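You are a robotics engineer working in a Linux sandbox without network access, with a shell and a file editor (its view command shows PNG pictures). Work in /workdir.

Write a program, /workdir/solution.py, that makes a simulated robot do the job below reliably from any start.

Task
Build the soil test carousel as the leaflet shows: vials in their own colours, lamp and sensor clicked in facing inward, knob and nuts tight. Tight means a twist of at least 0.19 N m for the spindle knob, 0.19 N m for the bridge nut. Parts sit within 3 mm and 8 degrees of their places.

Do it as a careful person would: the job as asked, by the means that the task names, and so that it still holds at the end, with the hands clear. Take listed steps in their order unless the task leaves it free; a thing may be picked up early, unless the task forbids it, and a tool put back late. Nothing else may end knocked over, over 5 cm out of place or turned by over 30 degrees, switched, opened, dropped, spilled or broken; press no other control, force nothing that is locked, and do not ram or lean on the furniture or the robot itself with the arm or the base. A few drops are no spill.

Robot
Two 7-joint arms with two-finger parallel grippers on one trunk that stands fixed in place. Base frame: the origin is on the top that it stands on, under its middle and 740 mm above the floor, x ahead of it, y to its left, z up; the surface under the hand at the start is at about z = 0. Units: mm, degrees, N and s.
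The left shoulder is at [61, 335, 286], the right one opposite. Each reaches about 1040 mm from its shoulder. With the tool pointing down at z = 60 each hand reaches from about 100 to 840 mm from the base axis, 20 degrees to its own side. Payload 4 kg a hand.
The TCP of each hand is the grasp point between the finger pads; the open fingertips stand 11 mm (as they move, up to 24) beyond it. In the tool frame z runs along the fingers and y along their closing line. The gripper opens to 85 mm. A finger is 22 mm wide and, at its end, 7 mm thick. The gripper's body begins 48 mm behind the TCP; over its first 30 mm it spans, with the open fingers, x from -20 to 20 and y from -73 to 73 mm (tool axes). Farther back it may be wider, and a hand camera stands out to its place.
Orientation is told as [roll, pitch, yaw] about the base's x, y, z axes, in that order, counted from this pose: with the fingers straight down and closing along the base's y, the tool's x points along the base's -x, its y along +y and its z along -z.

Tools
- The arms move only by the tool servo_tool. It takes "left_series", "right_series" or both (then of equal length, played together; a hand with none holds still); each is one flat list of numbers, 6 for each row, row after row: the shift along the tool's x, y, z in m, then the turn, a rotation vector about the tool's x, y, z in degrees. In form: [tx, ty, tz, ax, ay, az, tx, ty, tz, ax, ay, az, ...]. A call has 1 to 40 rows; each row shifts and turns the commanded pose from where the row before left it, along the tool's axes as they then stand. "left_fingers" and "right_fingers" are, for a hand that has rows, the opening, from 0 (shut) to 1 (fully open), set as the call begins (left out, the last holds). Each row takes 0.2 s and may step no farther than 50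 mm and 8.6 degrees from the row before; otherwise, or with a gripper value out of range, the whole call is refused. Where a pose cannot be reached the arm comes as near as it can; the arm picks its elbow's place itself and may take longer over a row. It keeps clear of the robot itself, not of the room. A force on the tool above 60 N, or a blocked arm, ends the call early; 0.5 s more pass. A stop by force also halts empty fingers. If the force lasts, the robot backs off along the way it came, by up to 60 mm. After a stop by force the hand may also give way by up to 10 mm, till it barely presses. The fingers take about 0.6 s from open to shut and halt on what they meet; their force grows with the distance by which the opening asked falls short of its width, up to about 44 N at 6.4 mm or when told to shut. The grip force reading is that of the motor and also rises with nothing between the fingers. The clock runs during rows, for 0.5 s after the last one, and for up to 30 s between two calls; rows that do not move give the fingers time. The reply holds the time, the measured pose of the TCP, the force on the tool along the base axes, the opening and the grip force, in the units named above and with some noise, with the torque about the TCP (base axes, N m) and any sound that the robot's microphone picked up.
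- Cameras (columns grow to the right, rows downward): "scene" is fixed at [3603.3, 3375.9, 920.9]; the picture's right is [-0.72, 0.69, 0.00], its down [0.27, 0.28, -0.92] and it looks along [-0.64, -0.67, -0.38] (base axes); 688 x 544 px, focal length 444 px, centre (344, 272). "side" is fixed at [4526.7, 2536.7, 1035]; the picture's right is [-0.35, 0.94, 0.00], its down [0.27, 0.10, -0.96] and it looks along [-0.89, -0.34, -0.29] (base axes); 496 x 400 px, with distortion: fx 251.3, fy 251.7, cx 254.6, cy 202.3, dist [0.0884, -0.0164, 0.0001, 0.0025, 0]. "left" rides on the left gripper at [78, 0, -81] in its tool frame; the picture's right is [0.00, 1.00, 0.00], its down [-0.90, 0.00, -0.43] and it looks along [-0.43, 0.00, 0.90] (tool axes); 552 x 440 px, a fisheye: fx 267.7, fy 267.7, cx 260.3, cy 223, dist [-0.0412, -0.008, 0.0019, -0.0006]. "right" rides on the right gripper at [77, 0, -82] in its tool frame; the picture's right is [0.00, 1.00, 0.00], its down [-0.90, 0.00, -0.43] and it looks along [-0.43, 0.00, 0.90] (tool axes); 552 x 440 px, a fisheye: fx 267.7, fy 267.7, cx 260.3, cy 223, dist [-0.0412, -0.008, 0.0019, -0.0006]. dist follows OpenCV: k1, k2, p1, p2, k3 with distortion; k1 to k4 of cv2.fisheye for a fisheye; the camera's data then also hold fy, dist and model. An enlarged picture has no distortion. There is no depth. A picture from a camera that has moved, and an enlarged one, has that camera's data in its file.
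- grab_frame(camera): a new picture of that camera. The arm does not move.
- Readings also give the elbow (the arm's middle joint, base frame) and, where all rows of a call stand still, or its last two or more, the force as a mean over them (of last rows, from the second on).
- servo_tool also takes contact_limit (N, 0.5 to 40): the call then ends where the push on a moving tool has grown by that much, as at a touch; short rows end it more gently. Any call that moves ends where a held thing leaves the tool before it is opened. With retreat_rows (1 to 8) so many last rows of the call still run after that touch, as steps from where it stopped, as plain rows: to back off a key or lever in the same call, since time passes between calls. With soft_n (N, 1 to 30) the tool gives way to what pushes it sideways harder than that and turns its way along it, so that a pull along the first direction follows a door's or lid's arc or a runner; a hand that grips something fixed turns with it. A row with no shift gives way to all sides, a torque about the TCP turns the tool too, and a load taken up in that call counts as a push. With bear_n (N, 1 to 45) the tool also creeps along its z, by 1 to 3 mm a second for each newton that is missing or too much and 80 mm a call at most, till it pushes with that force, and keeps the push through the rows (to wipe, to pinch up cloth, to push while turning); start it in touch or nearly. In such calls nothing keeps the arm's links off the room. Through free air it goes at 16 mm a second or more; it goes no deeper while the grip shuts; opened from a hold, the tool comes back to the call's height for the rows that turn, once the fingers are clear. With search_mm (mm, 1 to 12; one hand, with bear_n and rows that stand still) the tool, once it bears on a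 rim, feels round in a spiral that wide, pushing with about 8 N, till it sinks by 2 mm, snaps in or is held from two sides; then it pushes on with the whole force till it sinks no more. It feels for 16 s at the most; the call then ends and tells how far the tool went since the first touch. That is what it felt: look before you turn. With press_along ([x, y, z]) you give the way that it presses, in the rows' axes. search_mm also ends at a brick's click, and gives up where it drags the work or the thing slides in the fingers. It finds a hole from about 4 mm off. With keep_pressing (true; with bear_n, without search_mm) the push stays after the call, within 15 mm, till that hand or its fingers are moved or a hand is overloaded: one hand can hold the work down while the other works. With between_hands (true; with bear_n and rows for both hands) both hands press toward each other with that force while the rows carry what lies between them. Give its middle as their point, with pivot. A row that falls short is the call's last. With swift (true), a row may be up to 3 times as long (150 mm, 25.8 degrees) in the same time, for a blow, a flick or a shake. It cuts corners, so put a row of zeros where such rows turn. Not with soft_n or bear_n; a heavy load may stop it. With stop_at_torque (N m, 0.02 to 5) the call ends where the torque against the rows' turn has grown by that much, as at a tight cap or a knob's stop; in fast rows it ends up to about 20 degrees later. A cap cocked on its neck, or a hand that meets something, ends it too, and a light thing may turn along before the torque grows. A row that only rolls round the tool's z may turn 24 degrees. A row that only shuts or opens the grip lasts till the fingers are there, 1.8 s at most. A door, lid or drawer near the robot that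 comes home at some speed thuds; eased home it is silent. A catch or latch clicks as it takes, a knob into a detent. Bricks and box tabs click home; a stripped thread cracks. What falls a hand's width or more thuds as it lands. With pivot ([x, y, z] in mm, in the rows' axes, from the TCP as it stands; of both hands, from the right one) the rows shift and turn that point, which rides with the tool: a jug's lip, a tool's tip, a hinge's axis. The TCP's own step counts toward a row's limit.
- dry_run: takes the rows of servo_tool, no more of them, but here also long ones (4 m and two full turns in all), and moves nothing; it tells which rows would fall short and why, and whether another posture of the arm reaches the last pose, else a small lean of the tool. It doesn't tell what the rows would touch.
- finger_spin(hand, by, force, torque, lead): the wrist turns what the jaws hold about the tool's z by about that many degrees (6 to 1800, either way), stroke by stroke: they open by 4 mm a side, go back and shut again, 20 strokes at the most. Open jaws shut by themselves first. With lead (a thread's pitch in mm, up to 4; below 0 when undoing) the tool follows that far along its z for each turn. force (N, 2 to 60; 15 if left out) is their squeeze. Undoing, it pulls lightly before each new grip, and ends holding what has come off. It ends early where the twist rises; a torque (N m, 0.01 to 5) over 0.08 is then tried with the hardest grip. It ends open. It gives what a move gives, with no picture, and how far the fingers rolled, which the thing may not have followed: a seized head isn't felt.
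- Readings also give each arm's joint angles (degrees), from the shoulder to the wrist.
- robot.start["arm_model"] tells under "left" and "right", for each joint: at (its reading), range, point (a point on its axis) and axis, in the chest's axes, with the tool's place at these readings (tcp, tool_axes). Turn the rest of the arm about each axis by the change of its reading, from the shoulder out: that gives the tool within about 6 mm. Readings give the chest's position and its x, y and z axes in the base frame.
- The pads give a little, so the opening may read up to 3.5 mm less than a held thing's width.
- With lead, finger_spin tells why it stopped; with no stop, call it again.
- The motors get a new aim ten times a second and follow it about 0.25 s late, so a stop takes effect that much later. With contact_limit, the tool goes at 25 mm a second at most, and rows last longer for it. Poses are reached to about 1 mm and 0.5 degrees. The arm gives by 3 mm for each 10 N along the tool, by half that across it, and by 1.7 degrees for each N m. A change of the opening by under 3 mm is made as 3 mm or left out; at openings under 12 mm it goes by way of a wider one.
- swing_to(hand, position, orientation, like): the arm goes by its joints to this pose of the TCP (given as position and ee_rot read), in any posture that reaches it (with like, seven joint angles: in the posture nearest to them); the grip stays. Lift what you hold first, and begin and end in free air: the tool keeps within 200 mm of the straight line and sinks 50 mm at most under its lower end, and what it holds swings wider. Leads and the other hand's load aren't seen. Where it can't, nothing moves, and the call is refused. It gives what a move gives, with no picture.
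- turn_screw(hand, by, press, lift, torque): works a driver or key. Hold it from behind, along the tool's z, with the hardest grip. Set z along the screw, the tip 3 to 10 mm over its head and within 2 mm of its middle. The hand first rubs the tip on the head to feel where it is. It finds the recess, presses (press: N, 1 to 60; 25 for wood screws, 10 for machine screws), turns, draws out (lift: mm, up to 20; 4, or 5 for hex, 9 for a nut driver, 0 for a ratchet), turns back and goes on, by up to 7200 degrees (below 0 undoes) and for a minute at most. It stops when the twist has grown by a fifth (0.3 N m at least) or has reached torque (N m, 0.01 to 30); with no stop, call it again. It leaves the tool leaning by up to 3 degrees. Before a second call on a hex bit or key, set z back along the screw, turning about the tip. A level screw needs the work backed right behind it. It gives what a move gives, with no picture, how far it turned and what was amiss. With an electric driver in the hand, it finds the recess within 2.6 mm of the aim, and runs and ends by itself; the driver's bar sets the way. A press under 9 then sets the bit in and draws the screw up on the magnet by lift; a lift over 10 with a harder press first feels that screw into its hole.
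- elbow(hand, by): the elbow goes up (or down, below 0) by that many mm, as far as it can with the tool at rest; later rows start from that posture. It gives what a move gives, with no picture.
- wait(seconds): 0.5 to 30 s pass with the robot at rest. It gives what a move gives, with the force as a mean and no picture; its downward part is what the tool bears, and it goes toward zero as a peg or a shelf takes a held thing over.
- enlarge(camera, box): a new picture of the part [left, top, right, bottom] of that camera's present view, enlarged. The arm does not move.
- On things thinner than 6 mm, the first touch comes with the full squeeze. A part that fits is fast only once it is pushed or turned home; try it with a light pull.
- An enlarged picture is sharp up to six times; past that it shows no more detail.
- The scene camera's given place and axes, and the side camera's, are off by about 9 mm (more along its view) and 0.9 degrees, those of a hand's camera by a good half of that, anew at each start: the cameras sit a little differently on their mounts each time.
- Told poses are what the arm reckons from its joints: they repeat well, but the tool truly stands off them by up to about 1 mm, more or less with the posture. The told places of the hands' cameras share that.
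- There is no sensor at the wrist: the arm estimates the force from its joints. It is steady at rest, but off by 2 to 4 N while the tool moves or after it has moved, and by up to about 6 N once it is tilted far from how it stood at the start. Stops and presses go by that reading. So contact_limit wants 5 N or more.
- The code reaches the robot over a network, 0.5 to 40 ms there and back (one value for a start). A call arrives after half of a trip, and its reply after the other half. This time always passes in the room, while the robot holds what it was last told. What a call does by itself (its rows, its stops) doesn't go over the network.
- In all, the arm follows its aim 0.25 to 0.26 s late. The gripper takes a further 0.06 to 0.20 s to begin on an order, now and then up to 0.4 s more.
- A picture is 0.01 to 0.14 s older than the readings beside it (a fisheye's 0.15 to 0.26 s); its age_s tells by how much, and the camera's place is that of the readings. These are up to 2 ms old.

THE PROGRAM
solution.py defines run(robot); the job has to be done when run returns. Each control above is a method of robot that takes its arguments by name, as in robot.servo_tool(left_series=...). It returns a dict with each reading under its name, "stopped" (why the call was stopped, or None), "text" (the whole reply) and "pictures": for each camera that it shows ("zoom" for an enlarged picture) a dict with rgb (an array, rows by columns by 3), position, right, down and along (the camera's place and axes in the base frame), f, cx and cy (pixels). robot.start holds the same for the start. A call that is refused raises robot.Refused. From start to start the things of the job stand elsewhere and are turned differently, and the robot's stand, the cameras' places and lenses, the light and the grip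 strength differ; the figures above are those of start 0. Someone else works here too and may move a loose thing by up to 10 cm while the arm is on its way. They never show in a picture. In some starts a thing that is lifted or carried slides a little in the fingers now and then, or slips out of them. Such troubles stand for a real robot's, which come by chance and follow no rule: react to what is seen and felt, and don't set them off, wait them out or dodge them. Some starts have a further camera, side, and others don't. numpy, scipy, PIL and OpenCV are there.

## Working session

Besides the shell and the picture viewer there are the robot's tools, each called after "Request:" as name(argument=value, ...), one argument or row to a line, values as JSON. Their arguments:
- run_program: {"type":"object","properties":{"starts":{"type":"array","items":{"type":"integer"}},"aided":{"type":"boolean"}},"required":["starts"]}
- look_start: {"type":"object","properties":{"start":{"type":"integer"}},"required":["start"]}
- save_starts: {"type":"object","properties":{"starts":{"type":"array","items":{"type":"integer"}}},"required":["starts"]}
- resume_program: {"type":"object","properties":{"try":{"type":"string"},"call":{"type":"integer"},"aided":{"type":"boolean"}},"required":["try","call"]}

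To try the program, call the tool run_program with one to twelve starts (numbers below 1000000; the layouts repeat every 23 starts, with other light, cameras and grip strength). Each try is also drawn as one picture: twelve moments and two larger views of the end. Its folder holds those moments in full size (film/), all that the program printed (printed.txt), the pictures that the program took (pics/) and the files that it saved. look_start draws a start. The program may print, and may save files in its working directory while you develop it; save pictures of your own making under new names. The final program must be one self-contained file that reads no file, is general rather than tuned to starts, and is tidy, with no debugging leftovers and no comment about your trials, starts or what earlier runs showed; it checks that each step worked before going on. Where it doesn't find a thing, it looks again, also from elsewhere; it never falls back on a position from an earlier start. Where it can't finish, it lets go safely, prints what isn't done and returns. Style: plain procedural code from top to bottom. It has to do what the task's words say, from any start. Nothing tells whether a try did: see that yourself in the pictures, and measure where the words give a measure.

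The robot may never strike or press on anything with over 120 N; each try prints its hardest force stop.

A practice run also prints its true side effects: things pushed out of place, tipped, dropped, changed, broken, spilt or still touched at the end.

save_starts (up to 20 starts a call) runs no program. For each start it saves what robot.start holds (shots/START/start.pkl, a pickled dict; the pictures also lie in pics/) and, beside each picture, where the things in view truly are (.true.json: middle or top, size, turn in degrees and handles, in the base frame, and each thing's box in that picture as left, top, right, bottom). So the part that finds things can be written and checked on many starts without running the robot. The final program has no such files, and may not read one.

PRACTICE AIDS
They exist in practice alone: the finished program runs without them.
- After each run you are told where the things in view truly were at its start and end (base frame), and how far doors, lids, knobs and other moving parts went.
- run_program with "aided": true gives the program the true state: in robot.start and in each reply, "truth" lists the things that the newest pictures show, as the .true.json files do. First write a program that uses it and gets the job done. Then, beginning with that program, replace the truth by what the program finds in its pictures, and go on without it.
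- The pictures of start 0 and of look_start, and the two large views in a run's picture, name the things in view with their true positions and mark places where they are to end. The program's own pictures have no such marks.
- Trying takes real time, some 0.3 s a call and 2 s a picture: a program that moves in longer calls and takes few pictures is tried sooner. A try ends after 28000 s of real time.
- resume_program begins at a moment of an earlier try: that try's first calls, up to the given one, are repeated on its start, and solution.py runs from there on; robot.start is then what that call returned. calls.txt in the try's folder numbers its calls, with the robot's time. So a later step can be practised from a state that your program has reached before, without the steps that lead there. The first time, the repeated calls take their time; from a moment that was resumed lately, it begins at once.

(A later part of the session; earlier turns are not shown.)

```bash
cd /workdir && cat src/p3_camera.py src/p4_vision.py
```

```text
# ---------------------------------------------------------------- pictures

def camera_pose(picture):
    pose = shift(*picture['position'])
    pose[:3, :3] = Rotation.from_matrix(np.array([picture['right'], picture['down'], picture['along']]).T).as_matrix()
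    return pose


def eye_of(view):
    """Where the camera of a view really stood."""
    return view['pose'] @ state[view['hand']]['mount']


def pixels(view, points):
    local = carried(inverse(eye_of(view)), points)
    if 'dist' in view:
        radius = np.maximum(length(local[..., :2]), 1e-9)
        angle = np.arctan2(radius, local[..., 2])
        scale = angle * np.polyval([*view['dist'][::-1], 1], angle ** 2) / radius
    else:
        scale = 1 / np.maximum(local[..., 2], 1e-3)
    return local[..., :2] * (view['f'] * scale)[..., None] + [view['cx'], view['cy']]


def sampled(image, spots):
    """The image at the given pixels, zero outside it."""
    flat = np.float32(spots.reshape(-1, 2).clip(-9, 9999))
    grid = np.resize(flat, (len(flat) // 1024 + 1, 1024, 2))
    values = cv2.remap(image, grid, None, cv2.INTER_LINEAR)
    return values.reshape(-1, *image.shape[2:])[:len(flat)].reshape(*spots.shape[:-1], *image.shape[2:])


def in_frame(view, spots, margin=2):
    height, width = view['rgb'].shape[:2]
    return ((spots > margin) & (spots < [width - 1 - margin, height - 1 - margin])).all(-1)


def view_of(hand, picture):
    view = {key: picture[key] for key in ('rgb', 'f', 'cx', 'cy')}
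    if picture.get('model') == 'fisheye':
        view['dist'] = picture['dist']
    view.update(hand=hand, pose=camera_pose(picture), tool=told(hand), maps={},
                opening=min(OPEN, max(0, round(float(reading(hand, 'width'))))))
    return view


def snap(hand, centre, half):
    """An enlarged picture of the space within half of the centre."""
    lens = state[hand]['lens']
    whole = dict(lens, pose=told(hand) @ inverse(lens['tool']) @ lens['pose'])
    eye = eye_of(whole)
    middle = pixels(whole, centre)
    radius = max(46, lens['f'] * math.atan2(half, length(centre - eye[:3, 3])))
    size = lens['rgb'].shape[1::-1]
    middle = middle.clip(40, np.array(size) - 40)
    box = [*np.maximum(middle - radius, 0), *np.minimum(middle + radius, size)]
    reply = state['robot'].enlarge(camera=hand, box=[int(round(value)) for value in box])
    return view_of(hand, reply['pictures']['zoom'])


def viewpoints(hand, centre, distance):
    """Tool poses from which the camera sees the centre clear of the fingers, and their costs."""
    home = unit((SHOULDER[hand] - centre)[:2])
    leans = [(0, 0), *(22 * turn(k * 45 * Z)[:2, 0] for k in range(8)), 35 * home, 50 * home]
    poses = np.array([tool_pose(centre, heading, lean) @ shift(-35, 0, 81 - distance)
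                      for lean in leans for heading in range(0, 360, 30)])
    form = hand_shape(OPEN)
    points = np.vstack([form['fingers'][::8], form['body'][::8]])
    free = sunk(carried(poses, points), height_maps()[2]) < -15
    return poses, np.where(free, strain(hand, poses), np.inf)


def look(hands, centre, half, distance, earlier=(), wish=None):
    """A picture of a place, from a side unlike those of the earlier views; None out of reach."""
    choices = []
    for hand in hands:
        poses, costs = viewpoints(hand, centre, distance)
        for pose, cost in zip(poses[np.isfinite(costs)], costs[np.isfinite(costs)]):
            eye = carried(pose, [78, 0, -81])
            cost += 0.7 * state[hand]['parked'] + apart(pose, state[hand]['aim'])[1] / 400
            for view in earlier:
                cost += 3 * max(0, 1 - angle_between(eye - centre, view['pose'][:3, 3] - centre) / 45) ** 2
                cost += max(0, 1 - angle_between(pose[:3, 0], view['tool'][:3, 0]) / 120) * (view['hand'] == hand)
            choices.append((cost + (wish(eye) if wish else 0), len(choices), hand, pose))
    for _, _, hand, pose in sorted(choices)[:6]:
        if travel(hand, pose, OPEN):
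            return snap(hand, centre, half)
    return None


# ---------------------------------------------------------------- finding the kit

def kit_guess(views):
    """The kit's pose from wide pictures, by the blue mat on the green table, and how well it matches."""
    cell, reach = 6, 1300
    axis = np.arange(-reach, reach + 1, cell)
    ground = np.stack([*np.meshgrid(axis, axis, indexing='ij'), np.full((len(axis),) * 2, MAT_TOP)], -1)
    signs, seen = np.zeros((*ground.shape[:2], 2), np.float32), np.zeros(ground.shape[:2], np.float32)
    for view in views:
        spots = pixels(view, ground)
        rgb = sampled(np.float32(view['rgb']), spots)
        red, green, blue = np.moveaxis(np.log(rgb + 8), -1, 0)
        way = unit(ground - view['pose'][:3, 3])
        good = (rgb.max(-1) > 60) & (rgb[..., 0] < 250) & (way[..., 2] < -0.4) & in_frame(view, spots)
        mat = ((blue - red - 0.04) / 0.08).clip(-1, 1) * (green - blue < 0.1) - (green - blue >= 0.1)
        wood = ((red - blue - 0.3) / 0.15).clip(0, 1)
        signs += np.stack([mat, wood], -1) * good[..., None]
        seen += good
    signs /= np.maximum(seen, 1)[..., None]

    x, y = np.meshgrid(*[np.arange(-450, 451, cell)] * 2, indexing='ij')
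    def inside(a, b, middle_x, middle_y=0):
        return (np.abs(x - middle_x) < a) & (np.abs(y - middle_y) < b)
    racks = sum(inside(19, 19, a, b) for a in (67.5, 127.5) for b in (150, 205, 260))
    mat = 2.0 * inside(155, 352, 12.5) - inside(195, 392, 12.5) - 2 * inside(75, 97.5, -4) - 2 * racks
    pattern = np.float32(np.stack([mat, 4 * racks], -1))
    best = (-np.inf, None)
    for angle in range(0, 360, 3):
        spin = cv2.getRotationMatrix2D((75, 75), angle, 1)
        match = cv2.matchTemplate(signs, cv2.warpAffine(pattern, spin, x.shape), cv2.TM_CCORR)
        _, score, _, (column, row) = cv2.minMaxLoc(match)
        if score > best[0]:
            best = (score, shift(axis[row + 75], axis[column + 75]) @ turn(angle * Z))
    return best[1], best[0] / np.abs(mat).sum()


# ---------------------------------------------------------------- colours

PALETTE = [  # hue, saturation and brightness under a plain camera, each with its spread
    ('mat', 207, 3, 0.28, 0.035, 0.53, 0.20), ('mat', 209, 5, 0.30, 0.05, 0.33, 0.30),
    ('table', 104, 6, 0.27, 0.03, 0.54, 0.20), ('table', 108, 8, 0.29, 0.04, 0.33, 0.30),
    ('wood', 34, 3, 0.48, 0.06, 0.65, 0.30),
    ('red', 3, 5, 0.74, 0.12, 0.55, 0.45), ('orange', 23, 3.5, 0.80, 0.12, 0.58, 0.45),
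    ('yellow', 42, 3.5, 0.78, 0.12, 0.62, 0.45), ('green', 127, 8, 0.58, 0.14, 0.38, 0.50),
    ('teal', 175, 7, 0.58, 0.13, 0.42, 0.45), ('blue', 214, 4, 0.60, 0.13, 0.36, 0.50),
    ('purple', 280, 10, 0.44, 0.13, 0.36, 0.50), ('brass', 42, 4, 0.62, 0.12, 0.45, 0.50),
    ('red', 5, 4, 0.62, 0.12, 0.82, 0.25), ('orange', 25, 3, 0.65, 0.11, 0.88, 0.25),
    ('yellow', 44, 3, 0.64, 0.11, 0.90, 0.25), ('green', 118, 8, 0.42, 0.09, 0.63, 0.25),
    ('blue', 215, 4, 0.40, 0.11, 0.64, 0.25), ('purple', 286, 9, 0.32, 0.09, 0.62, 0.25),
    ('black', 38, 9, 0.17, 0.05, 0.25, 0.45), ('white', 40, 8, 0.18, 0.06, 0.70, 0.28),
    ('steel', 40, 14, 0.13, 0.06, 0.58, 0.35), ('steel', 200, 16, 0.12, 0.07, 0.42, 0.25)]
GROUND = ('mat', 'table', 'wood')
NEUTRAL = ('black', 'white', 'steel')


def colour_tables(views):
    """For one camera, how likely each pixel value shows each colour; the mat tells its exposure and cast."""
    points = carried(places['board'], [[x, y, MAT_TOP] for x in range(-130, 160, 9) for y in range(-340, 340, 9)])
    seen = np.vstack([sampled(view['rgb'], pixels(view, points[in_sight(view, points, scene())])) for view in views])
    gain = np.median(seen[seen[:, 2] >= seen[:, 0]], 0) / [0.385, 0.467, 0.535]
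    noise = RANDOM.standard_t(6, (150000, 3))
    density = {}
    for colour, *figures in PALETTE:
        hue, saturation, brightness = (noise * figures[1::2]).T
        hsv = np.c_[(figures[0] + hue) % 360, (figures[2] + saturation).clip(0, 1), figures[4] * np.exp(brightness)]
        cells = (cv2.cvtColor(np.float32([hsv]), cv2.COLOR_HSV2RGB)[0] * gain / 4).clip(0, 63).astype(int)
        counts = np.bincount(cells @ [4096, 64, 1], minlength=64 ** 3).reshape(64, 64, 64)
        density[colour] = density.get(colour, 0) + gaussian_filter(np.float32(counts), 0.7).ravel()
    rivals = {colour: counts * (1 if colour in GROUND else 0.03 if colour in NEUTRAL else 0.2)
              for colour, counts in density.items()}
    total = sum(rivals.values()) + 0.05
    return {colour: counts / (counts + total - rivals[colour]) for colour, counts in density.items()}


def chance(view, colour):
    """For each pixel, how likely it shows that colour."""
    maps = view['maps']
    if 'cells' not in maps:
        maps['cells'] = (cv2.GaussianBlur(view['rgb'], (0, 0), 0.8) // 4).astype(np.int32) @ np.int32([4096, 64, 1])
    if colour not in maps:
        maps[colour] = state[view['hand']]['colours'][colour][maps['cells']]
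    return maps[colour]


def tones(view):
    """The picture as brightness and two colour differences."""
    if 'tones' not in view['maps']:
        mix = np.float32([[0.3, 0.3, 0.3], [0.8, -0.8, 0], [0.4, 0.4, -0.8]])
        view['maps']['tones'] = cv2.transform(cv2.GaussianBlur(np.float32(view['rgb']), (0, 0), 0.8), mix)
    return view['maps']['tones']


# ---------------------------------------------------------------- measuring by edges

def in_sight(view, points, others):
    """Which points a view shows, with the other things and the hand's own fingers in the way."""
    shown = in_frame(view, pixels(view, points), 4)
    blockers = [*others, (hand_shape(view['opening']), view['tool'])]
    shown[shown] = ~hidden(points[shown], eye_of(view)[:3, 3], blockers)
    return shown


def visible_edges(view, form, pose, others, rough=False):
    """The edges that a view shows: points and outward ways in the thing's frame, and the colour inside."""
    point, run, first, second, into_first, into_second = form['edges'].transpose(1, 0, 2)
    sight = unit(carried(inverse(pose), eye_of(view)[:3, 3]) - point)
    a, b = (first * sight).sum(1), (second * sight).sum(1)
    border = (a > 0) != (b > 0)
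    crease = (np.minimum(a, b) > 0.2) & ((first * second).sum(1) < 0.5)
    grazed = border & ~(first.any(1) & second.any(1)) & (np.maximum(a, b) < 0.25)
    wanted = border & (form['edge_colour'] != 'any') if rough else border | crease
    keep = np.flatnonzero(wanted & ~grazed & (length(np.cross(run, sight)) > 0.3))
    keep = keep[in_sight(view, carried(pose, point[keep]), [(form, pose), *others])]
    across = unit(np.cross(run, sight))
    across *= -np.sign((across * np.where((a > 0)[:, None], into_first, into_second)).sum(1))[:, None]
    return point[keep], across[keep], np.where(border, form['edge_colour'], 'any')[keep]


def edge_misses(view, pose, edges, reach):
    """For each edge point: where it is, its outward way, how far out the picture has the edge, and a weight."""
    points, across, colours = carried(pose, edges[0]), edges[1] @ pose[:3, :3].T, edges[2]
    eye = eye_of(view)
    grain = float(np.median((points - eye[:3, 3]) @ eye[:3, 2])) / view['f']
    reach = max(reach, 2.5 * grain)
    step = max(0.7 * grain, reach / 14)
    count = math.ceil(reach / step) + 3
    offsets = np.arange(-count, count + 1) * step
    spots = pixels(view, points[:, None] + offsets[:, None] * across[:, None])
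    profile = sampled(tones(view), spots)
    slope = length(profile[:, 2:] - profile[:, :-2]) * (in_frame(view, spots[:, 2:]) & in_frame(view, spots[:, :-2]))
    left, middle, right = slope[:, 1:-3], slope[:, 2:-2], slope[:, 3:-1]
    fitting = np.zeros_like(middle)
    for colour in set(colours) - {'any'}:
        likely = sampled(chance(view, colour), spots[colours == colour])
        inner, outer = likely[:, :-6] + likely[:, 1:-5], likely[:, 6:] + likely[:, 5:-1]
        fitting[colours == colour] = ((inner - outer) / 2).clip(0)
    strength = middle ** 2 / (middle ** 2 + 7 ** 2) * (middle >= left) * (middle > right)
    merit = strength * (0.3 + fitting) * (1 + 0.15 * np.log1p(middle)) * np.exp(-(offsets[3:-3] / reach) ** 2)
    pick = np.arange(len(points)), merit.argmax(1)
    bend = np.minimum(left[pick] - 2 * middle[pick] + right[pick], -1e-6)
    miss = offsets[3:-3][pick[1]] + step * (0.5 * (left[pick] - right[pick]) / bend).clip(-1, 1)
    return points, across, miss, strength[pick] * (0.4 + 0.6 * fitting[pick]), grain


def robust_step(rows, misses, weights, scales, slack, drift):
    """The step that best explains the misses, with the whole drift from the first guess held near slack."""
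    step = np.zeros(len(slack))
    for _ in range(4):
        trust = weights / (1 + ((misses - rows @ step) / scales) ** 2) ** 2
        step = np.linalg.solve(rows.T @ (rows * trust[:, None]) + np.diag(slack ** -2.0),
                               rows.T @ (trust * misses) - drift / slack ** 2)
    return step


def edge_rows(view, pose, edges, reach, pivot):
    """One view's part of a fit: how a step of the thing about the pivot moves each edge, and the misses."""
    points, across, miss, strength, grain = edge_misses(view, pose, edges, reach)
    weight = strength * min(1, 100 / len(points)) / (0.2 ** 2 + (0.5 * grain) ** 2)
    scale = np.full(len(points), max(0.5 * reach, 1.2 * grain))
    return np.c_[across, np.cross(points - pivot, across)], miss, weight, scale, strength


def fitted(form, pose, views, others, reaches=(3, 2, 1.5, 1, 0.7), slack=(8, 8, 8, 25, 25, 25), axes=STILL):
    """The pose at which the thing's edges lie on those in the views; slack is along and about the axes.

    Also gives how many of its edge points an average view bears out, and how many it should show.
    """
    frame = np.kron(np.eye(2), axes[:3, :3])
    slack = np.r_[slack[:3], np.radians(slack[3:]), [0.6 if len(views) > 1 else 0.001] * 3 * len(views)]
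    drift, borne, count = np.zeros(len(slack)), 0.0, 0
    for turn_number, reach in enumerate(reaches):
        if turn_number % 2 == 0:
            edges = [visible_edges(view, form, pose, others, reach > 4) for view in views]
        pivot, parts = carried(pose, form['centre']), []
        for view, seen, offset, own in zip(views, edges, drift[6:].reshape(-1, 3), np.eye(len(views))):
            if len(seen[0]):
                moves, *rest = edge_rows(view, shift(*offset) @ pose, seen, reach, pivot)
                parts.append((np.c_[moves @ frame, np.kron(own, moves[:, :3])], *rest))
        if not parts:
            break
        rows, misses, weights, scales, strengths = (np.concatenate(column) for column in zip(*parts))
        step = robust_step(rows, misses, weights, scales, slack, drift)
        drift += step
        pose = nudged(pose, frame @ step[:6], pivot)
        borne, count = np.sqrt(strengths) @ np.exp(-((misses - rows @ step) / (1.3 * scales)) ** 2), len(misses)
    return pose, borne / len(views), count / len(views)


def calibrate(views):
    """Finds the board, the plate and how each camera sits on its mount, all together."""
    names = ('board', 'plate')
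    slack = np.r_[[30, 30, 0.01, 1e-5, 1e-5, 0.1] * 2, [5, 5, 10, 0.015, 0.015, 0.015] * 2]
    drift = np.zeros(len(slack))
    for turn_number, reach in enumerate((24, 18, 14, 10, 7, 5, 3, 2, 1.5, 1, 0.8, 0.8)):
        if turn_number % 4 == 0:
            edges = {(i, name): visible_edges(view, shapes[name], places[name], scene(name))
                     for i, view in enumerate(views) for name in names}
        parts = []
        for (i, name), seen in edges.items():
            if len(seen[0]):
                view, pivot = views[i], places[name][:3, 3]
                moves, *rest = edge_rows(view, places[name], seen, reach, pivot)
                eye = eye_of(view)
                swings = moves[:, 3:] + np.cross(pivot - eye[:3, 3], moves[:, :3])
                rows = np.zeros((len(moves), 4, 6))
                rows[:, names.index(name)] = moves
                rows[:, 2 + HANDS.index(view['hand'])] = -np.c_[moves[:, :3] @ eye[:3, :3], swings @ eye[:3, :3]]
                parts.append((rows.reshape(len(moves), -1), *rest[:3]))
        step = robust_step(*(np.concatenate(column) for column in zip(*parts)), slack, drift)
        drift += step
        for name, move in zip(names, step.reshape(4, 6)):
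            places[name] = nudged(places[name], move, places[name][:3, 3])
        for hand, move in zip(HANDS, step.reshape(4, 6)[2:]):
            state[hand]['mount'] = state[hand]['mount'] @ nudged(STILL, move, np.zeros(3))
    places['surroundings'] = places['board']
```

```bash
cd /workdir && cat src/p5_search.py src/p6_plan.py
```

```text
# ---------------------------------------------------------------- finding the parts

def account_for(view, things, afresh=False):
    """Notes which pixels of a view the ground and the things explain, and which the things may hide."""
    if afresh:
        spots = np.int32(pixels(view, mat_rim(view)).round())
        mat = cv2.fillPoly(np.zeros(view['rgb'].shape[:2], np.uint8), [spots], 1)
        view['known'] = np.max([chance(view, 'wood'), chance(view, 'mat') * cv2.dilate(mat, np.ones((9, 9))),
                                chance(view, 'table') * (1 - cv2.erode(mat, np.ones((9, 9))))], 0)
        view['covered'] = np.zeros(mat.shape, bool)
        things = [*things, (hand_shape(view['opening']), view['tool'])]
    eye, masks = eye_of(view), {}
    for form, pose in things:
        for piece in form['solids']:
            corners = carried(pose, piece['corners'])
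            ahead = (corners - eye[:3, 3]) @ eye[:3, 2] > 15
            if ahead.sum() > 2 and piece['colour'] not in ('any', *GROUND):
                mask = masks.setdefault(piece['colour'], np.zeros(view['known'].shape, np.uint8))
                cv2.fillConvexPoly(mask, cv2.convexHull(np.int32(pixels(view, corners[ahead]).round())), 1)
    for colour, mask in masks.items():
        mask = cv2.dilate(mask, np.ones((5, 5)))
        for alike in NEUTRAL if colour in NEUTRAL else [colour]:
            view['known'] = np.maximum(view['known'], chance(view, alike) * mask)
        view['covered'] |= mask > 0


def mat_rim(view):
    """The part of the mat's rim that lies ahead of the camera."""
    corners = carried(places['board'] @ shift(12.5, 0, MAT_TOP), np.c_[oblong(156, 356), np.zeros(4)])
    rim = np.linspace(corners, np.roll(corners, -1, 0), 30, axis=1).reshape(-1, 3)
    eye = eye_of(view)
    return rim + eye[:3, 2] * (15 - (rim - eye[:3, 3]) @ eye[:3, 2]).clip(0)[:, None]


def gain(view, colour):
    """For each pixel, how much better that colour would explain it; steel may mirror anything."""
    better = chance(view, colour) - view['known']
    return np.where(view['covered'] | (colour == 'steel'), better.clip(-0.25), better)


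def candidates(form, views, middle, reach):
    """The likeliest places for a thing within reach of the middle, by its colour in all the views."""
    cell = 5
    axes = [np.arange(-half, half + 1, cell) for half in reach]
    ground = carried(middle, np.stack(np.meshgrid(*axes, [0], indexing='ij'), -1).reshape(-1, 3))
    heights = (8, 18, 30, 44, 60, 80, 105)
    votes, count = np.zeros((2, len(heights), len(ground)), np.float32)
    points = np.array([ground * [1, 1, 0] + height * Z for height in heights])
    for view in views:
        spots = pixels(view, points)
        weight = in_frame(view, spots) * (300 / length(points - view['pose'][:3, 3])) ** 2
        votes += sampled(gain(view, form['key']).clip(-0.5), spots) * weight
        count += weight
    votes *= sunk(points[:, :, None], height_maps(*set(places) - {'surroundings', 'robot'})[1]) < 0
    votes = (votes / (count + 0.7)).reshape(len(heights), len(axes[0]), -1)
    votes = gaussian_filter(votes.clip(0), (0.5, *[min(form['radius'], 30) / cell / 4] * 2)).ravel()
    points, found = points.reshape(-1, 3), []
    while len(found) < 4 and votes.max() > 0.04:
        found.append(points[votes.argmax()])
        votes[length((points - found[-1]) * [1, 1, 0.5]) < 10 + 0.6 * form['radius']] = 0
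    return found


def colour_scores(form, poses, views, gains, ground, count=150):
    """For each pose, the area in mm2 that it explains in an average view, and the area that it takes up."""
    pick = np.flatnonzero(form['skin_colour'] != 'any')
    share = max(1, len(pick) / count)
    pick = pick[np.arange(0, len(pick) - 0.5, share).astype(int)]
    points = carried(poses, form['skin'][pick, 0])
    normals = form['skin'][pick, 1] @ np.swapaxes(poses[:, :3, :3], 1, 2)
    layers = np.searchsorted(colours_of(form), form['skin_colour'][pick])
    scores, areas = np.zeros((2, len(poses)))
    for view, maps in zip(views, gains):
        spots = pixels(view, points)
        facing = (normals * unit(eye_of(view)[:3, 3] - points)).sum(-1).clip(0) * in_frame(view, spots)
        column, row = np.moveaxis((spots + 0.5).clip(0, np.array(maps.shape[:0:-1]) - 1).astype(int), -1, 0)
        scores += (facing * maps[layers, row, column]) @ form['skin_area'][pick]
        areas += facing @ form['skin_area'][pick]
    floor, tops = ground
    scores -= 0.03 * areas * ((sunk(points, floor) - 1.5).clip(0) + (-sunk(points, tops) - 3).clip(0))
    return scores * share / len(views), areas * share / len(views)


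def colours_of(form):
    return sorted(set(form['skin_colour']) - {'any'})


def jittered(form, poses, millimetres, degrees):
    """Each pose shifted and turned about the thing's centre by chance."""
    centres = carried(poses, form['centre'][None])[:, 0]
    turns = Rotation.from_rotvec(RANDOM.normal(0, degrees, (len(poses), 3)), degrees=True).as_matrix()
    moved = poses.copy()
    moved[:, :3, :3] = turns @ poses[:, :3, :3]
    moved[:, :3, 3] = centres + RANDOM.normal(0, millimetres, centres.shape) - moved[:, :3, :3] @ form['centre']
    return moved


def levelled(form, pose):
    """The nearest pose in which the thing's axis is plumb."""
    axis = pose[:3, 2] * math.copysign(1, pose[2, 2])
    step = np.r_[0, 0, 0, unit(np.cross(axis, Z)) * math.radians(angle_between(axis, Z))]
    return nudged(pose, step, carried(pose, form['centre']))


def twins(form, pose):
    """The poses in which a thing fills nearly the same space, in a group for each side that may be up."""
    centre, sector = shift(*form['centre']), 360 // form['sides']
    return [np.array([pose @ centre @ flip @ turn((angle + spin) * Z) @ inverse(centre)
                      for spin in ([0] if form['round'] else range(-sector // 2, sector // 2, 5))])
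            for flip in ([STILL] if form['flips'] else [STILL, FLIP]) for angle in range(0, 360, sector)]


def unlike(form, a, b):
    """The angle by which two poses of a thing differ in a way that matters."""
    tilt = angle_between(a[:3, 2], b[:3, 2])
    if form['flips']:
        return min(tilt, 180 - tilt)
    return tilt if form['round'] else apart(a, b)[1]


def climbed(form, poses, views, gains, ground, stages, swing=70):
    """The pose that explains most, reached by trial and error from the best of the given ones."""
    scores = colour_scores(form, poses, views, gains, ground, 150 if len(poses) > 100 else 1000)[0]
    for keep, millimetres in stages:
        poses = poses[np.argsort(-scores)[:keep]]
        litter = min(48, 192 // len(poses))
        young = jittered(form, np.repeat(poses, litter, 0), millimetres, millimetres * swing / form['radius'])
        young[::litter] = poses
        scores = colour_scores(form, young, views, gains, ground)[0].reshape(len(poses), litter)
        poses, scores = young[scores.argmax(1) + litter * np.arange(len(poses))], scores.max(1)
    return poses[scores.argmax()], scores.max()


def clearest(views, centre, count):
    """The views that show a place largest."""
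    views = [view for view in views if in_frame(view, pixels(view, centre), 8)]
    return sorted(views, key=lambda view: length(view['pose'][:3, 3] - centre) / view['f'])[:count]


def mouth_evidence(form, pose, views, others):
    """Above zero where the pictures show the open end dark inside, and the shut end even."""
    evidence = 0.0
    radius, height = form['mouth']
    ring = np.c_[circle(radius), np.full(len(circle(radius)), height + 0.3)]
    for sign, end in zip((1, -1), twins(form, pose)):
        rim, inside = carried(end[0], ring), carried(end[0], ring * [0.6, 0.6, 1])
        for view in views:
            facing = unit(eye_of(view)[:3, 3] - rim.mean(0)) @ end[0, :3, 2]
            if facing > 0.25 and in_sight(view, rim, others).mean() > 0.7:
                outer, inner = (sampled(tones(view), pixels(view, points))[:, 0] + 5 for points in (rim, inside))
                evidence += sign * facing * (np.clip(np.log(np.median(outer) / np.quantile(inner, 0.3)), 0, 0.4) - 0.17)
    return evidence


def search(name, centres, views, hint=None):
    """A part near one of the centres: its pose, how well it matches, and its lead over its best twin."""
    form, others = shapes[name], scene(name, 'surroundings')
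    ground = height_maps(*set(places) - {'surroundings', 'robot'})[0], height_maps(name)[0]
    rough = []
    for centre in centres:
        near = clearest(views, centre, 5)
        if len(near) < 2:
            continue
        evidence = near, [np.array([gain(view, colour) for colour in colours_of(form)]) for view in near], ground
        seeds = np.array([shift(*centre) @ turn(heading * Z) @ turn(tilt * X) @ turn(spin * Z) @ shift(*-form['centre'])
                          for heading in range(0, 360, 15) for tilt, spin in
                          [(0, 0), (0, 7), (180, 0), (45, 0), (90, 0), (90, 90), (90, 180), (90, 270)]])
        seeds = jittered(form, np.repeat(seeds, 2, 0), 2 + form['radius'] / 12, 4)
        stages = [(24, 4), (24, 3), (16, 2.5), (12, 2), (8, 1.5), (4, 1), (2, 0.7)]
        rough.append((*climbed(form, seeds, *evidence, stages), evidence))
        if hint is not None and centre is centres[0]:
            rough.append((*climbed(form, hint[None], *evidence, [(1, 1)], 0), evidence))
    results = []
    reaches = [reach for reach in (12, 8, 6, 4.5) if reach < form['radius'] / 6] + [3, 2, 1.5, 1, 0.7]
    bar = 0.6 * max([25] + [score for _, score, _ in rough])
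    for pose, _, evidence in [entry for entry in rough if entry[1] > bar]:
        starts = [(twin, 70) for twin in twins(form, pose)]
        starts += [(twin, 0) for twin in twins(form, levelled(form, pose))]
        for start, swing in starts:
            twin, score = climbed(form, start, *evidence, [(1, 2.5), (1, 1.5), (1, 0.7)], swing)
            if score > bar:
                slack = (8, 8, 8, 25, 25, 25) if swing else (8, 8, 8, 0.01, 0.01, 25)
                twin, borne, count = fitted(form, twin, evidence[0], others, reaches, slack)
                score, area = np.ravel(colour_scores(form, twin[None], *evidence, 1000))
                merit = score / 25 + borne - (0.4 if swing else 0.37) * count
                merit += 60 * mouth_evidence(form, twin, evidence[0], others) if form['mouth'] else 0
                results.append((merit, twin, score / area, borne / max(count, 1)))
    if not results:
        return None, (0, 0), 0.0
    merit, pose, *match = max(results, key=lambda result: result[0])
    return pose, match, merit - max([result[0] for result in results if unlike(form, result[1], pose) > 40] + [-99])


# ---------------------------------------------------------------- choosing a grasp and a goal

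VIALS = [f'{colour} vial' for colour in RING_ANGLE]
STEPS = [['bearing'], ['carousel'], ['knob'], VIALS, ['lamp'], ['sensor'], ['spacer 1', 'spacer 2'],
         ['bridge'], ['nut 1', 'nut 2'], ['funnel']]
SEATS = {  # what a part goes on, and its pose there
    'bearing': ('plate', shift(z=PLATE_TOP)), 'carousel': ('plate', shift(z=38)), 'knob': ('plate', shift(z=86)),
    **{f'{colour} vial': ('carousel', ring_place(colour) @ shift(z=3)) for colour in RING_ANGLE},
    'lamp': ('plate', shift(*SOCKET * [1, -1], PLATE_TOP)), 'sensor': ('plate', shift(*SOCKET, PLATE_TOP) @ turn(180 * Z)),
    'spacer 1': ('plate', shift(*POST * [1, -1], PLATE_TOP)), 'spacer 2': ('plate', shift(*POST, PLATE_TOP)),
    'bridge': ('plate', shift(POST[0], 0, 107)),
    'nut 1': ('plate', shift(*POST * [1, -1], 115)), 'nut 2': ('plate', shift(*POST, 115)),
    'funnel': ('bridge', shift(z=-8))}
SLANTS = [0] + [sign * slant for slant in (10, 20, 30, 38, 45, 52, 60, 75, 90, 105, 120, 135) for sign in (1, -1)]

WIDE, NARROW = 15, 8   # how much wider than a part the fingers open

built = {'plate'}   # the plate and the parts that sit on it


def seat_of(name):
    base, pose = SEATS[name]
    return (places[base] if base in built else seat_of(base)) @ pose


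def alikes(form, pose, flips=True):
    """The poses in which a part is as good as in the given one."""
    if form['round']:
        lowest = pose[2, :2]
        pose = pose @ turn(math.degrees(math.atan2(lowest[1], lowest[0])) * Z)
    centre = shift(*form['centre'])
    spins = range(0, 360, 15) if form['round'] else (0, 180) if form['flips'] else (0,)
    return np.array([pose @ centre @ flip @ turn(spin * Z) @ inverse(centre)
                     for flip in ([STILL, FLIP] if flips and form['flips'] else [STILL]) for spin in spins])


@functools.cache
def grasps_of(name):
    """Tool poses in a part's frame that hold it, the widths held, and what each costs in firmness."""
    form, grasps = shapes[name], []
    bodies = [piece['planes'] for piece in form['solids'] if piece['shown'] == 'all']
    for low, high, width, ways, frame in form['grips']:
        hand, tip = hand_shape(round(width + 2)), tip_of(width)
        points = np.vstack([hand['fingers'][::2], hand['body'][hand['body'][:, 2] > -70]])
        line = carried(frame, np.arange(low + 0.5, high)[:, None] * Z)
        heights = np.arange(max(high - 6, (low + high) / 2), low, -12)
        for way, slant in itertools.product(ways, SLANTS):
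            axes = turn(way * Z) @ turn(slant * Y) @ FLIP
            asides = (-6, 0, 6) if len(heights) == 1 and abs(slant) > 15 else (0,)
            for height, aside, depth in itertools.product(heights, asides, (10, 7, 4, 2, 0, -2)):
                pose = frame @ shift(z=height) @ axes @ shift(aside, 0, depth - tip)
                x, _, z = carried(inverse(pose), line).T
                touch = line[(np.abs(x) < 10) & (z < tip - 1) & (z > tip - 37)]
                if len(touch) >= 4 and all(
                        (carried(pose, points) @ planes[:, :3].T - planes[:, 3]).max(1).min() > 0 for planes in bodies):
                    lever, endwise = length(touch.mean(0) - form['centre']), abs(frame[2, 1])
                    grasps.append((pose, round(width), 5 / len(touch) + lever / 100 + abs(aside) / 20 + endwise))
    return [np.array(column) for column in zip(*grasps)]


def backed_off(poses, distance):
    """Tool poses moved as nearly upward as they can go without moving along the closing line."""
    closing, moved = poses[..., :3, 1], poses.copy()
    moved[..., :3, 3] += distance * unit(Z - closing * closing[..., 2:])
    return moved


def burden(hand, poses, openings, rise, maps):
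    """How awkward and crowded each tool pose is, with the way up from it; infinite where the hand has no room."""
    costs = np.maximum(strain(hand, poses), strain(hand, shift(z=rise) @ poses))
    costs[np.abs(poses[:, 2, 1]) > 0.6] = np.inf
    for barred in state[hand]['barred']:
        alike = (poses[:, :3, :3] * barred[:3, :3]).sum((1, 2)) > 2.95
        costs[alike & (length(poses[:, :3, 3] - barred[:3, 3]) < 50)] = np.inf
    for opening in np.unique(openings):
        form = hand_shape(int(opening))
        for points, tops, margin, distance, penalty in [
                (form['fingers'], maps[0], 1.5, 0, np.inf), (form['body'], maps[1], 2.5, 0, np.inf),
                (form['fingers'], maps[0], 1.5, 25, np.inf), (form['fingers'], maps[1], 1.5, 0, 0.6),
                (form['body'][::4], maps[2], 2.5, 0, 0.3)]:
            alive = np.flatnonzero(np.isfinite(costs) & (openings == opening))
            for some in np.array_split(alive, len(alive) // 200 + 1):
                costs[some[sunk(carried(backed_off(poses[some], distance), points), tops) > -margin]] += penalty
    return costs


def picks(hand, name, maps):
    """For each grasp, the cheapest way to take a part where it lies: cost, tool pose and opening."""
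    grasps, widths, firmness = grasps_of(name)
    poses = alikes(shapes[name], places[name])[:, None] @ grasps
    costs = np.array([burden(hand, poses.reshape(-1, 4, 4), np.tile(widths + play, len(poses)), 60, maps) + extra
                      for play, extra in [(WIDE, 0), (NARROW, 0.7)]]).reshape(-1, len(grasps))
    narrow, twin = np.divmod(costs.argmin(0), len(poses))
    return (costs.min(0) + firmness + 0.3 * state[hand]['parked'], poses[twin, np.arange(len(grasps))],
            widths + np.where(narrow, NARROW, WIDE))


def clear_height(name, pose):
    """How far a part has to rise from a pose to be over what is there."""
    form = shapes[name]
    return max(0.0, sunk(carried(pose, np.vstack([form['skin'][:, 0], form['corners']])), height_maps(name)[0]))


def suits_seat(form, grasps):
    """Which grasps are upright enough, and for a screw also central enough, to seat a part with."""
    central = length(carried(grasps, [[0, 0, 15]])[:, 0, :2]) < 1.5
    return (angle_between(grasps[:, :3, 2], -Z) < form['slant']) & (central | (not form['screw']))


def cheapest(hand, grasps, widths, costs, goals, extras, rise, maps):
    """The cheapest pair of a grasp and a goal for a hand: its cost, the grasp's number and the goal."""
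    usable = np.flatnonzero(np.isfinite(costs))
    poses = (goals @ grasps[usable, None]).reshape(-1, 4, 4)
    given = (costs[usable, None] + extras).ravel()
    least = given + strain(hand, poses)
    order = np.argsort(least)[:min(6000, np.isfinite(least).sum())]
    best = (np.inf, None, None)
    for some in np.array_split(order, len(order) // 200 + 1):
        if not len(some) or least[some[0]] > best[0] - 0.2:
            break
        totals = given[some] + burden(hand, poses[some], widths[usable[some // len(goals)]] + NARROW, rise, maps)
        if totals.min() < best[0]:
            grasp, goal = divmod(some[totals.argmin()], len(goals))
            best = (totals.min(), usable[grasp], goals[goal])
    return best


def free_spots(radius, maps):
    """Places on the mat with room for a part, well apart, and a cost for little room."""
    spots = carried(places['board'], [[x, y, MAT_TOP] for x in range(-130, 160, 10) for y in range(-340, 341, 10)])
    rooms = cv2.distanceTransform(np.uint8(np.abs(maps[0] - MAT_TOP) < 0.5), cv2.DIST_L2, 5)
    rooms = rooms[tuple((spots[:, :2] - MAP_CORNER).astype(int).T)] - radius
    chosen, costs = [], []
    while rooms.max() > 8 and len(chosen) < 14:
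        chosen.append(spots[rooms.argmax()])
        costs.append(max(0, 1 - rooms.max() / 35))
        rooms[length(spots - chosen[-1]) < 70] = 0
    return chosen, np.array(costs)


def onward_grasps(hand, name, upright, maps):
    """How a hand would take a part up again from its rest: one grasp for each way of the tool, with its cost."""
    form, (grasps, widths, firmness) = shapes[name], grasps_of(name)
    if upright:
        suited, seat = np.flatnonzero(suits_seat(form, grasps)), seat_of(name)
        poses = (alikes(form, seat, False)[:, None] @ grasps[suited]).reshape(-1, 4, 4)
        costs = burden(hand, poses, np.resize(widths[suited] + NARROW, len(poses)), clear_height(name, seat) + 15, maps)
        costs = costs.reshape(-1, len(suited)).min(0) + firmness[suited]
        order = np.argsort(costs)
    else:
        suited = np.flatnonzero(np.abs(angle_between(grasps[:, :3, 2], -Z) - 45) < 1)
        costs, order = np.full(len(suited), 5), np.argsort(-firmness[suited])
    firsts = order[np.unique(grasps[suited[order], :3, :3].round(2) + 0.0, axis=0, return_index=True)[1]]
    return [(grasps[suited[k]], widths[suited[k]], costs[k]) for k in firsts if np.isfinite(costs[k])]


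def resting_goals(name, upright, maps):
    """Poses in which a part may be set down, and what it will cost to go on from each."""
    form = shapes[name]
    turns = [turn(yaw * Z) for yaw in range(0, 360, 15)] if upright else [
        turn(yaw * Z) @ turn(90 * way) for yaw in range(0, 360, 30) for way in (X, Y, -X, -Y)]
    turns = np.array(turns) @ shift(*-form['centre'])
    corners = carried(turns, form['corners'])
    turns[:, 2, 3] -= corners[..., 2].min(1)
    spots, costs = free_spots(length(corners[..., :2]).max(), maps)
    goals = np.array([shift(*spot) @ turns for spot in spots]).reshape(-1, 4, 4)
    onward = np.full(len(goals), np.inf)
    for hand in HANDS:
        for grasp, width, cost in onward_grasps(hand, name, upright, maps):
            poses = goals @ grasp
            worth = np.flatnonzero((np.abs(poses[:, 2, 1]) < 0.1) & (strain(hand, poses) + cost < onward))
            then = burden(hand, poses[worth], np.full(len(worth), width + WIDE), 70, maps) + cost
            onward[worth] = np.minimum(onward[worth], then)
    onward = onward.reshape(len(spots), len(turns))
    if form['round']:
        onward = np.where(turns[:, :3, 2] @ turns[:, :3, 2].T > 0.99, onward[:, None], np.inf).min(2)
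    return goals, (onward + costs[:, None]).ravel() + 2.5


def best_goal(name, grasps, widths, costs, maps, to_seat):
    """Where a part should go next, given each hand's costs of the grasps; None where it can go nowhere."""
    form, best = shapes[name], dict(cost=np.inf)
    for kind, least in [('seat', 0), ('upright', 3.5), ('lying', 9)][not to_seat:]:
        if best['cost'] < least:
            break
        if kind == 'seat':
            goals, rise = alikes(form, seat_of(name), False), clear_height(name, seat_of(name)) + 15
            extras, unfit = np.zeros(len(goals)), np.where(suits_seat(form, grasps), 0, np.inf)
        else:
            (goals, extras), rise, unfit = resting_goals(name, kind == 'upright', maps), 20, 0
        for hand in costs:
            cost, number, goal = cheapest(hand, grasps, widths, costs[hand] + unfit, goals, extras, rise, maps)
            if cost < best['cost']:
                best = dict(cost=cost, kind=kind, hand=hand, number=number, goal=goal, rise=rise)
    return best if np.isfinite(best['cost']) else None


def best_move(name, to_seat=True, without=()):
    """How to take a part and where to bring it, as if some things were not there; None where there is no way."""
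    maps, (grasps, widths, _) = height_maps(name, *without), grasps_of(name)
    ways = {hand: picks(hand, name, maps) for hand in HANDS}
    move = best_goal(name, grasps, widths, {hand: ways[hand][0] for hand in HANDS}, maps, to_seat)
    if move:
        _, tool, opening = (column[move['number']] for column in ways[move['hand']])
        move.update(name=name, grasp=grasps[move['number']], width=int(widths[move['number']]), tool=tool, opening=int(opening))
    return move
```

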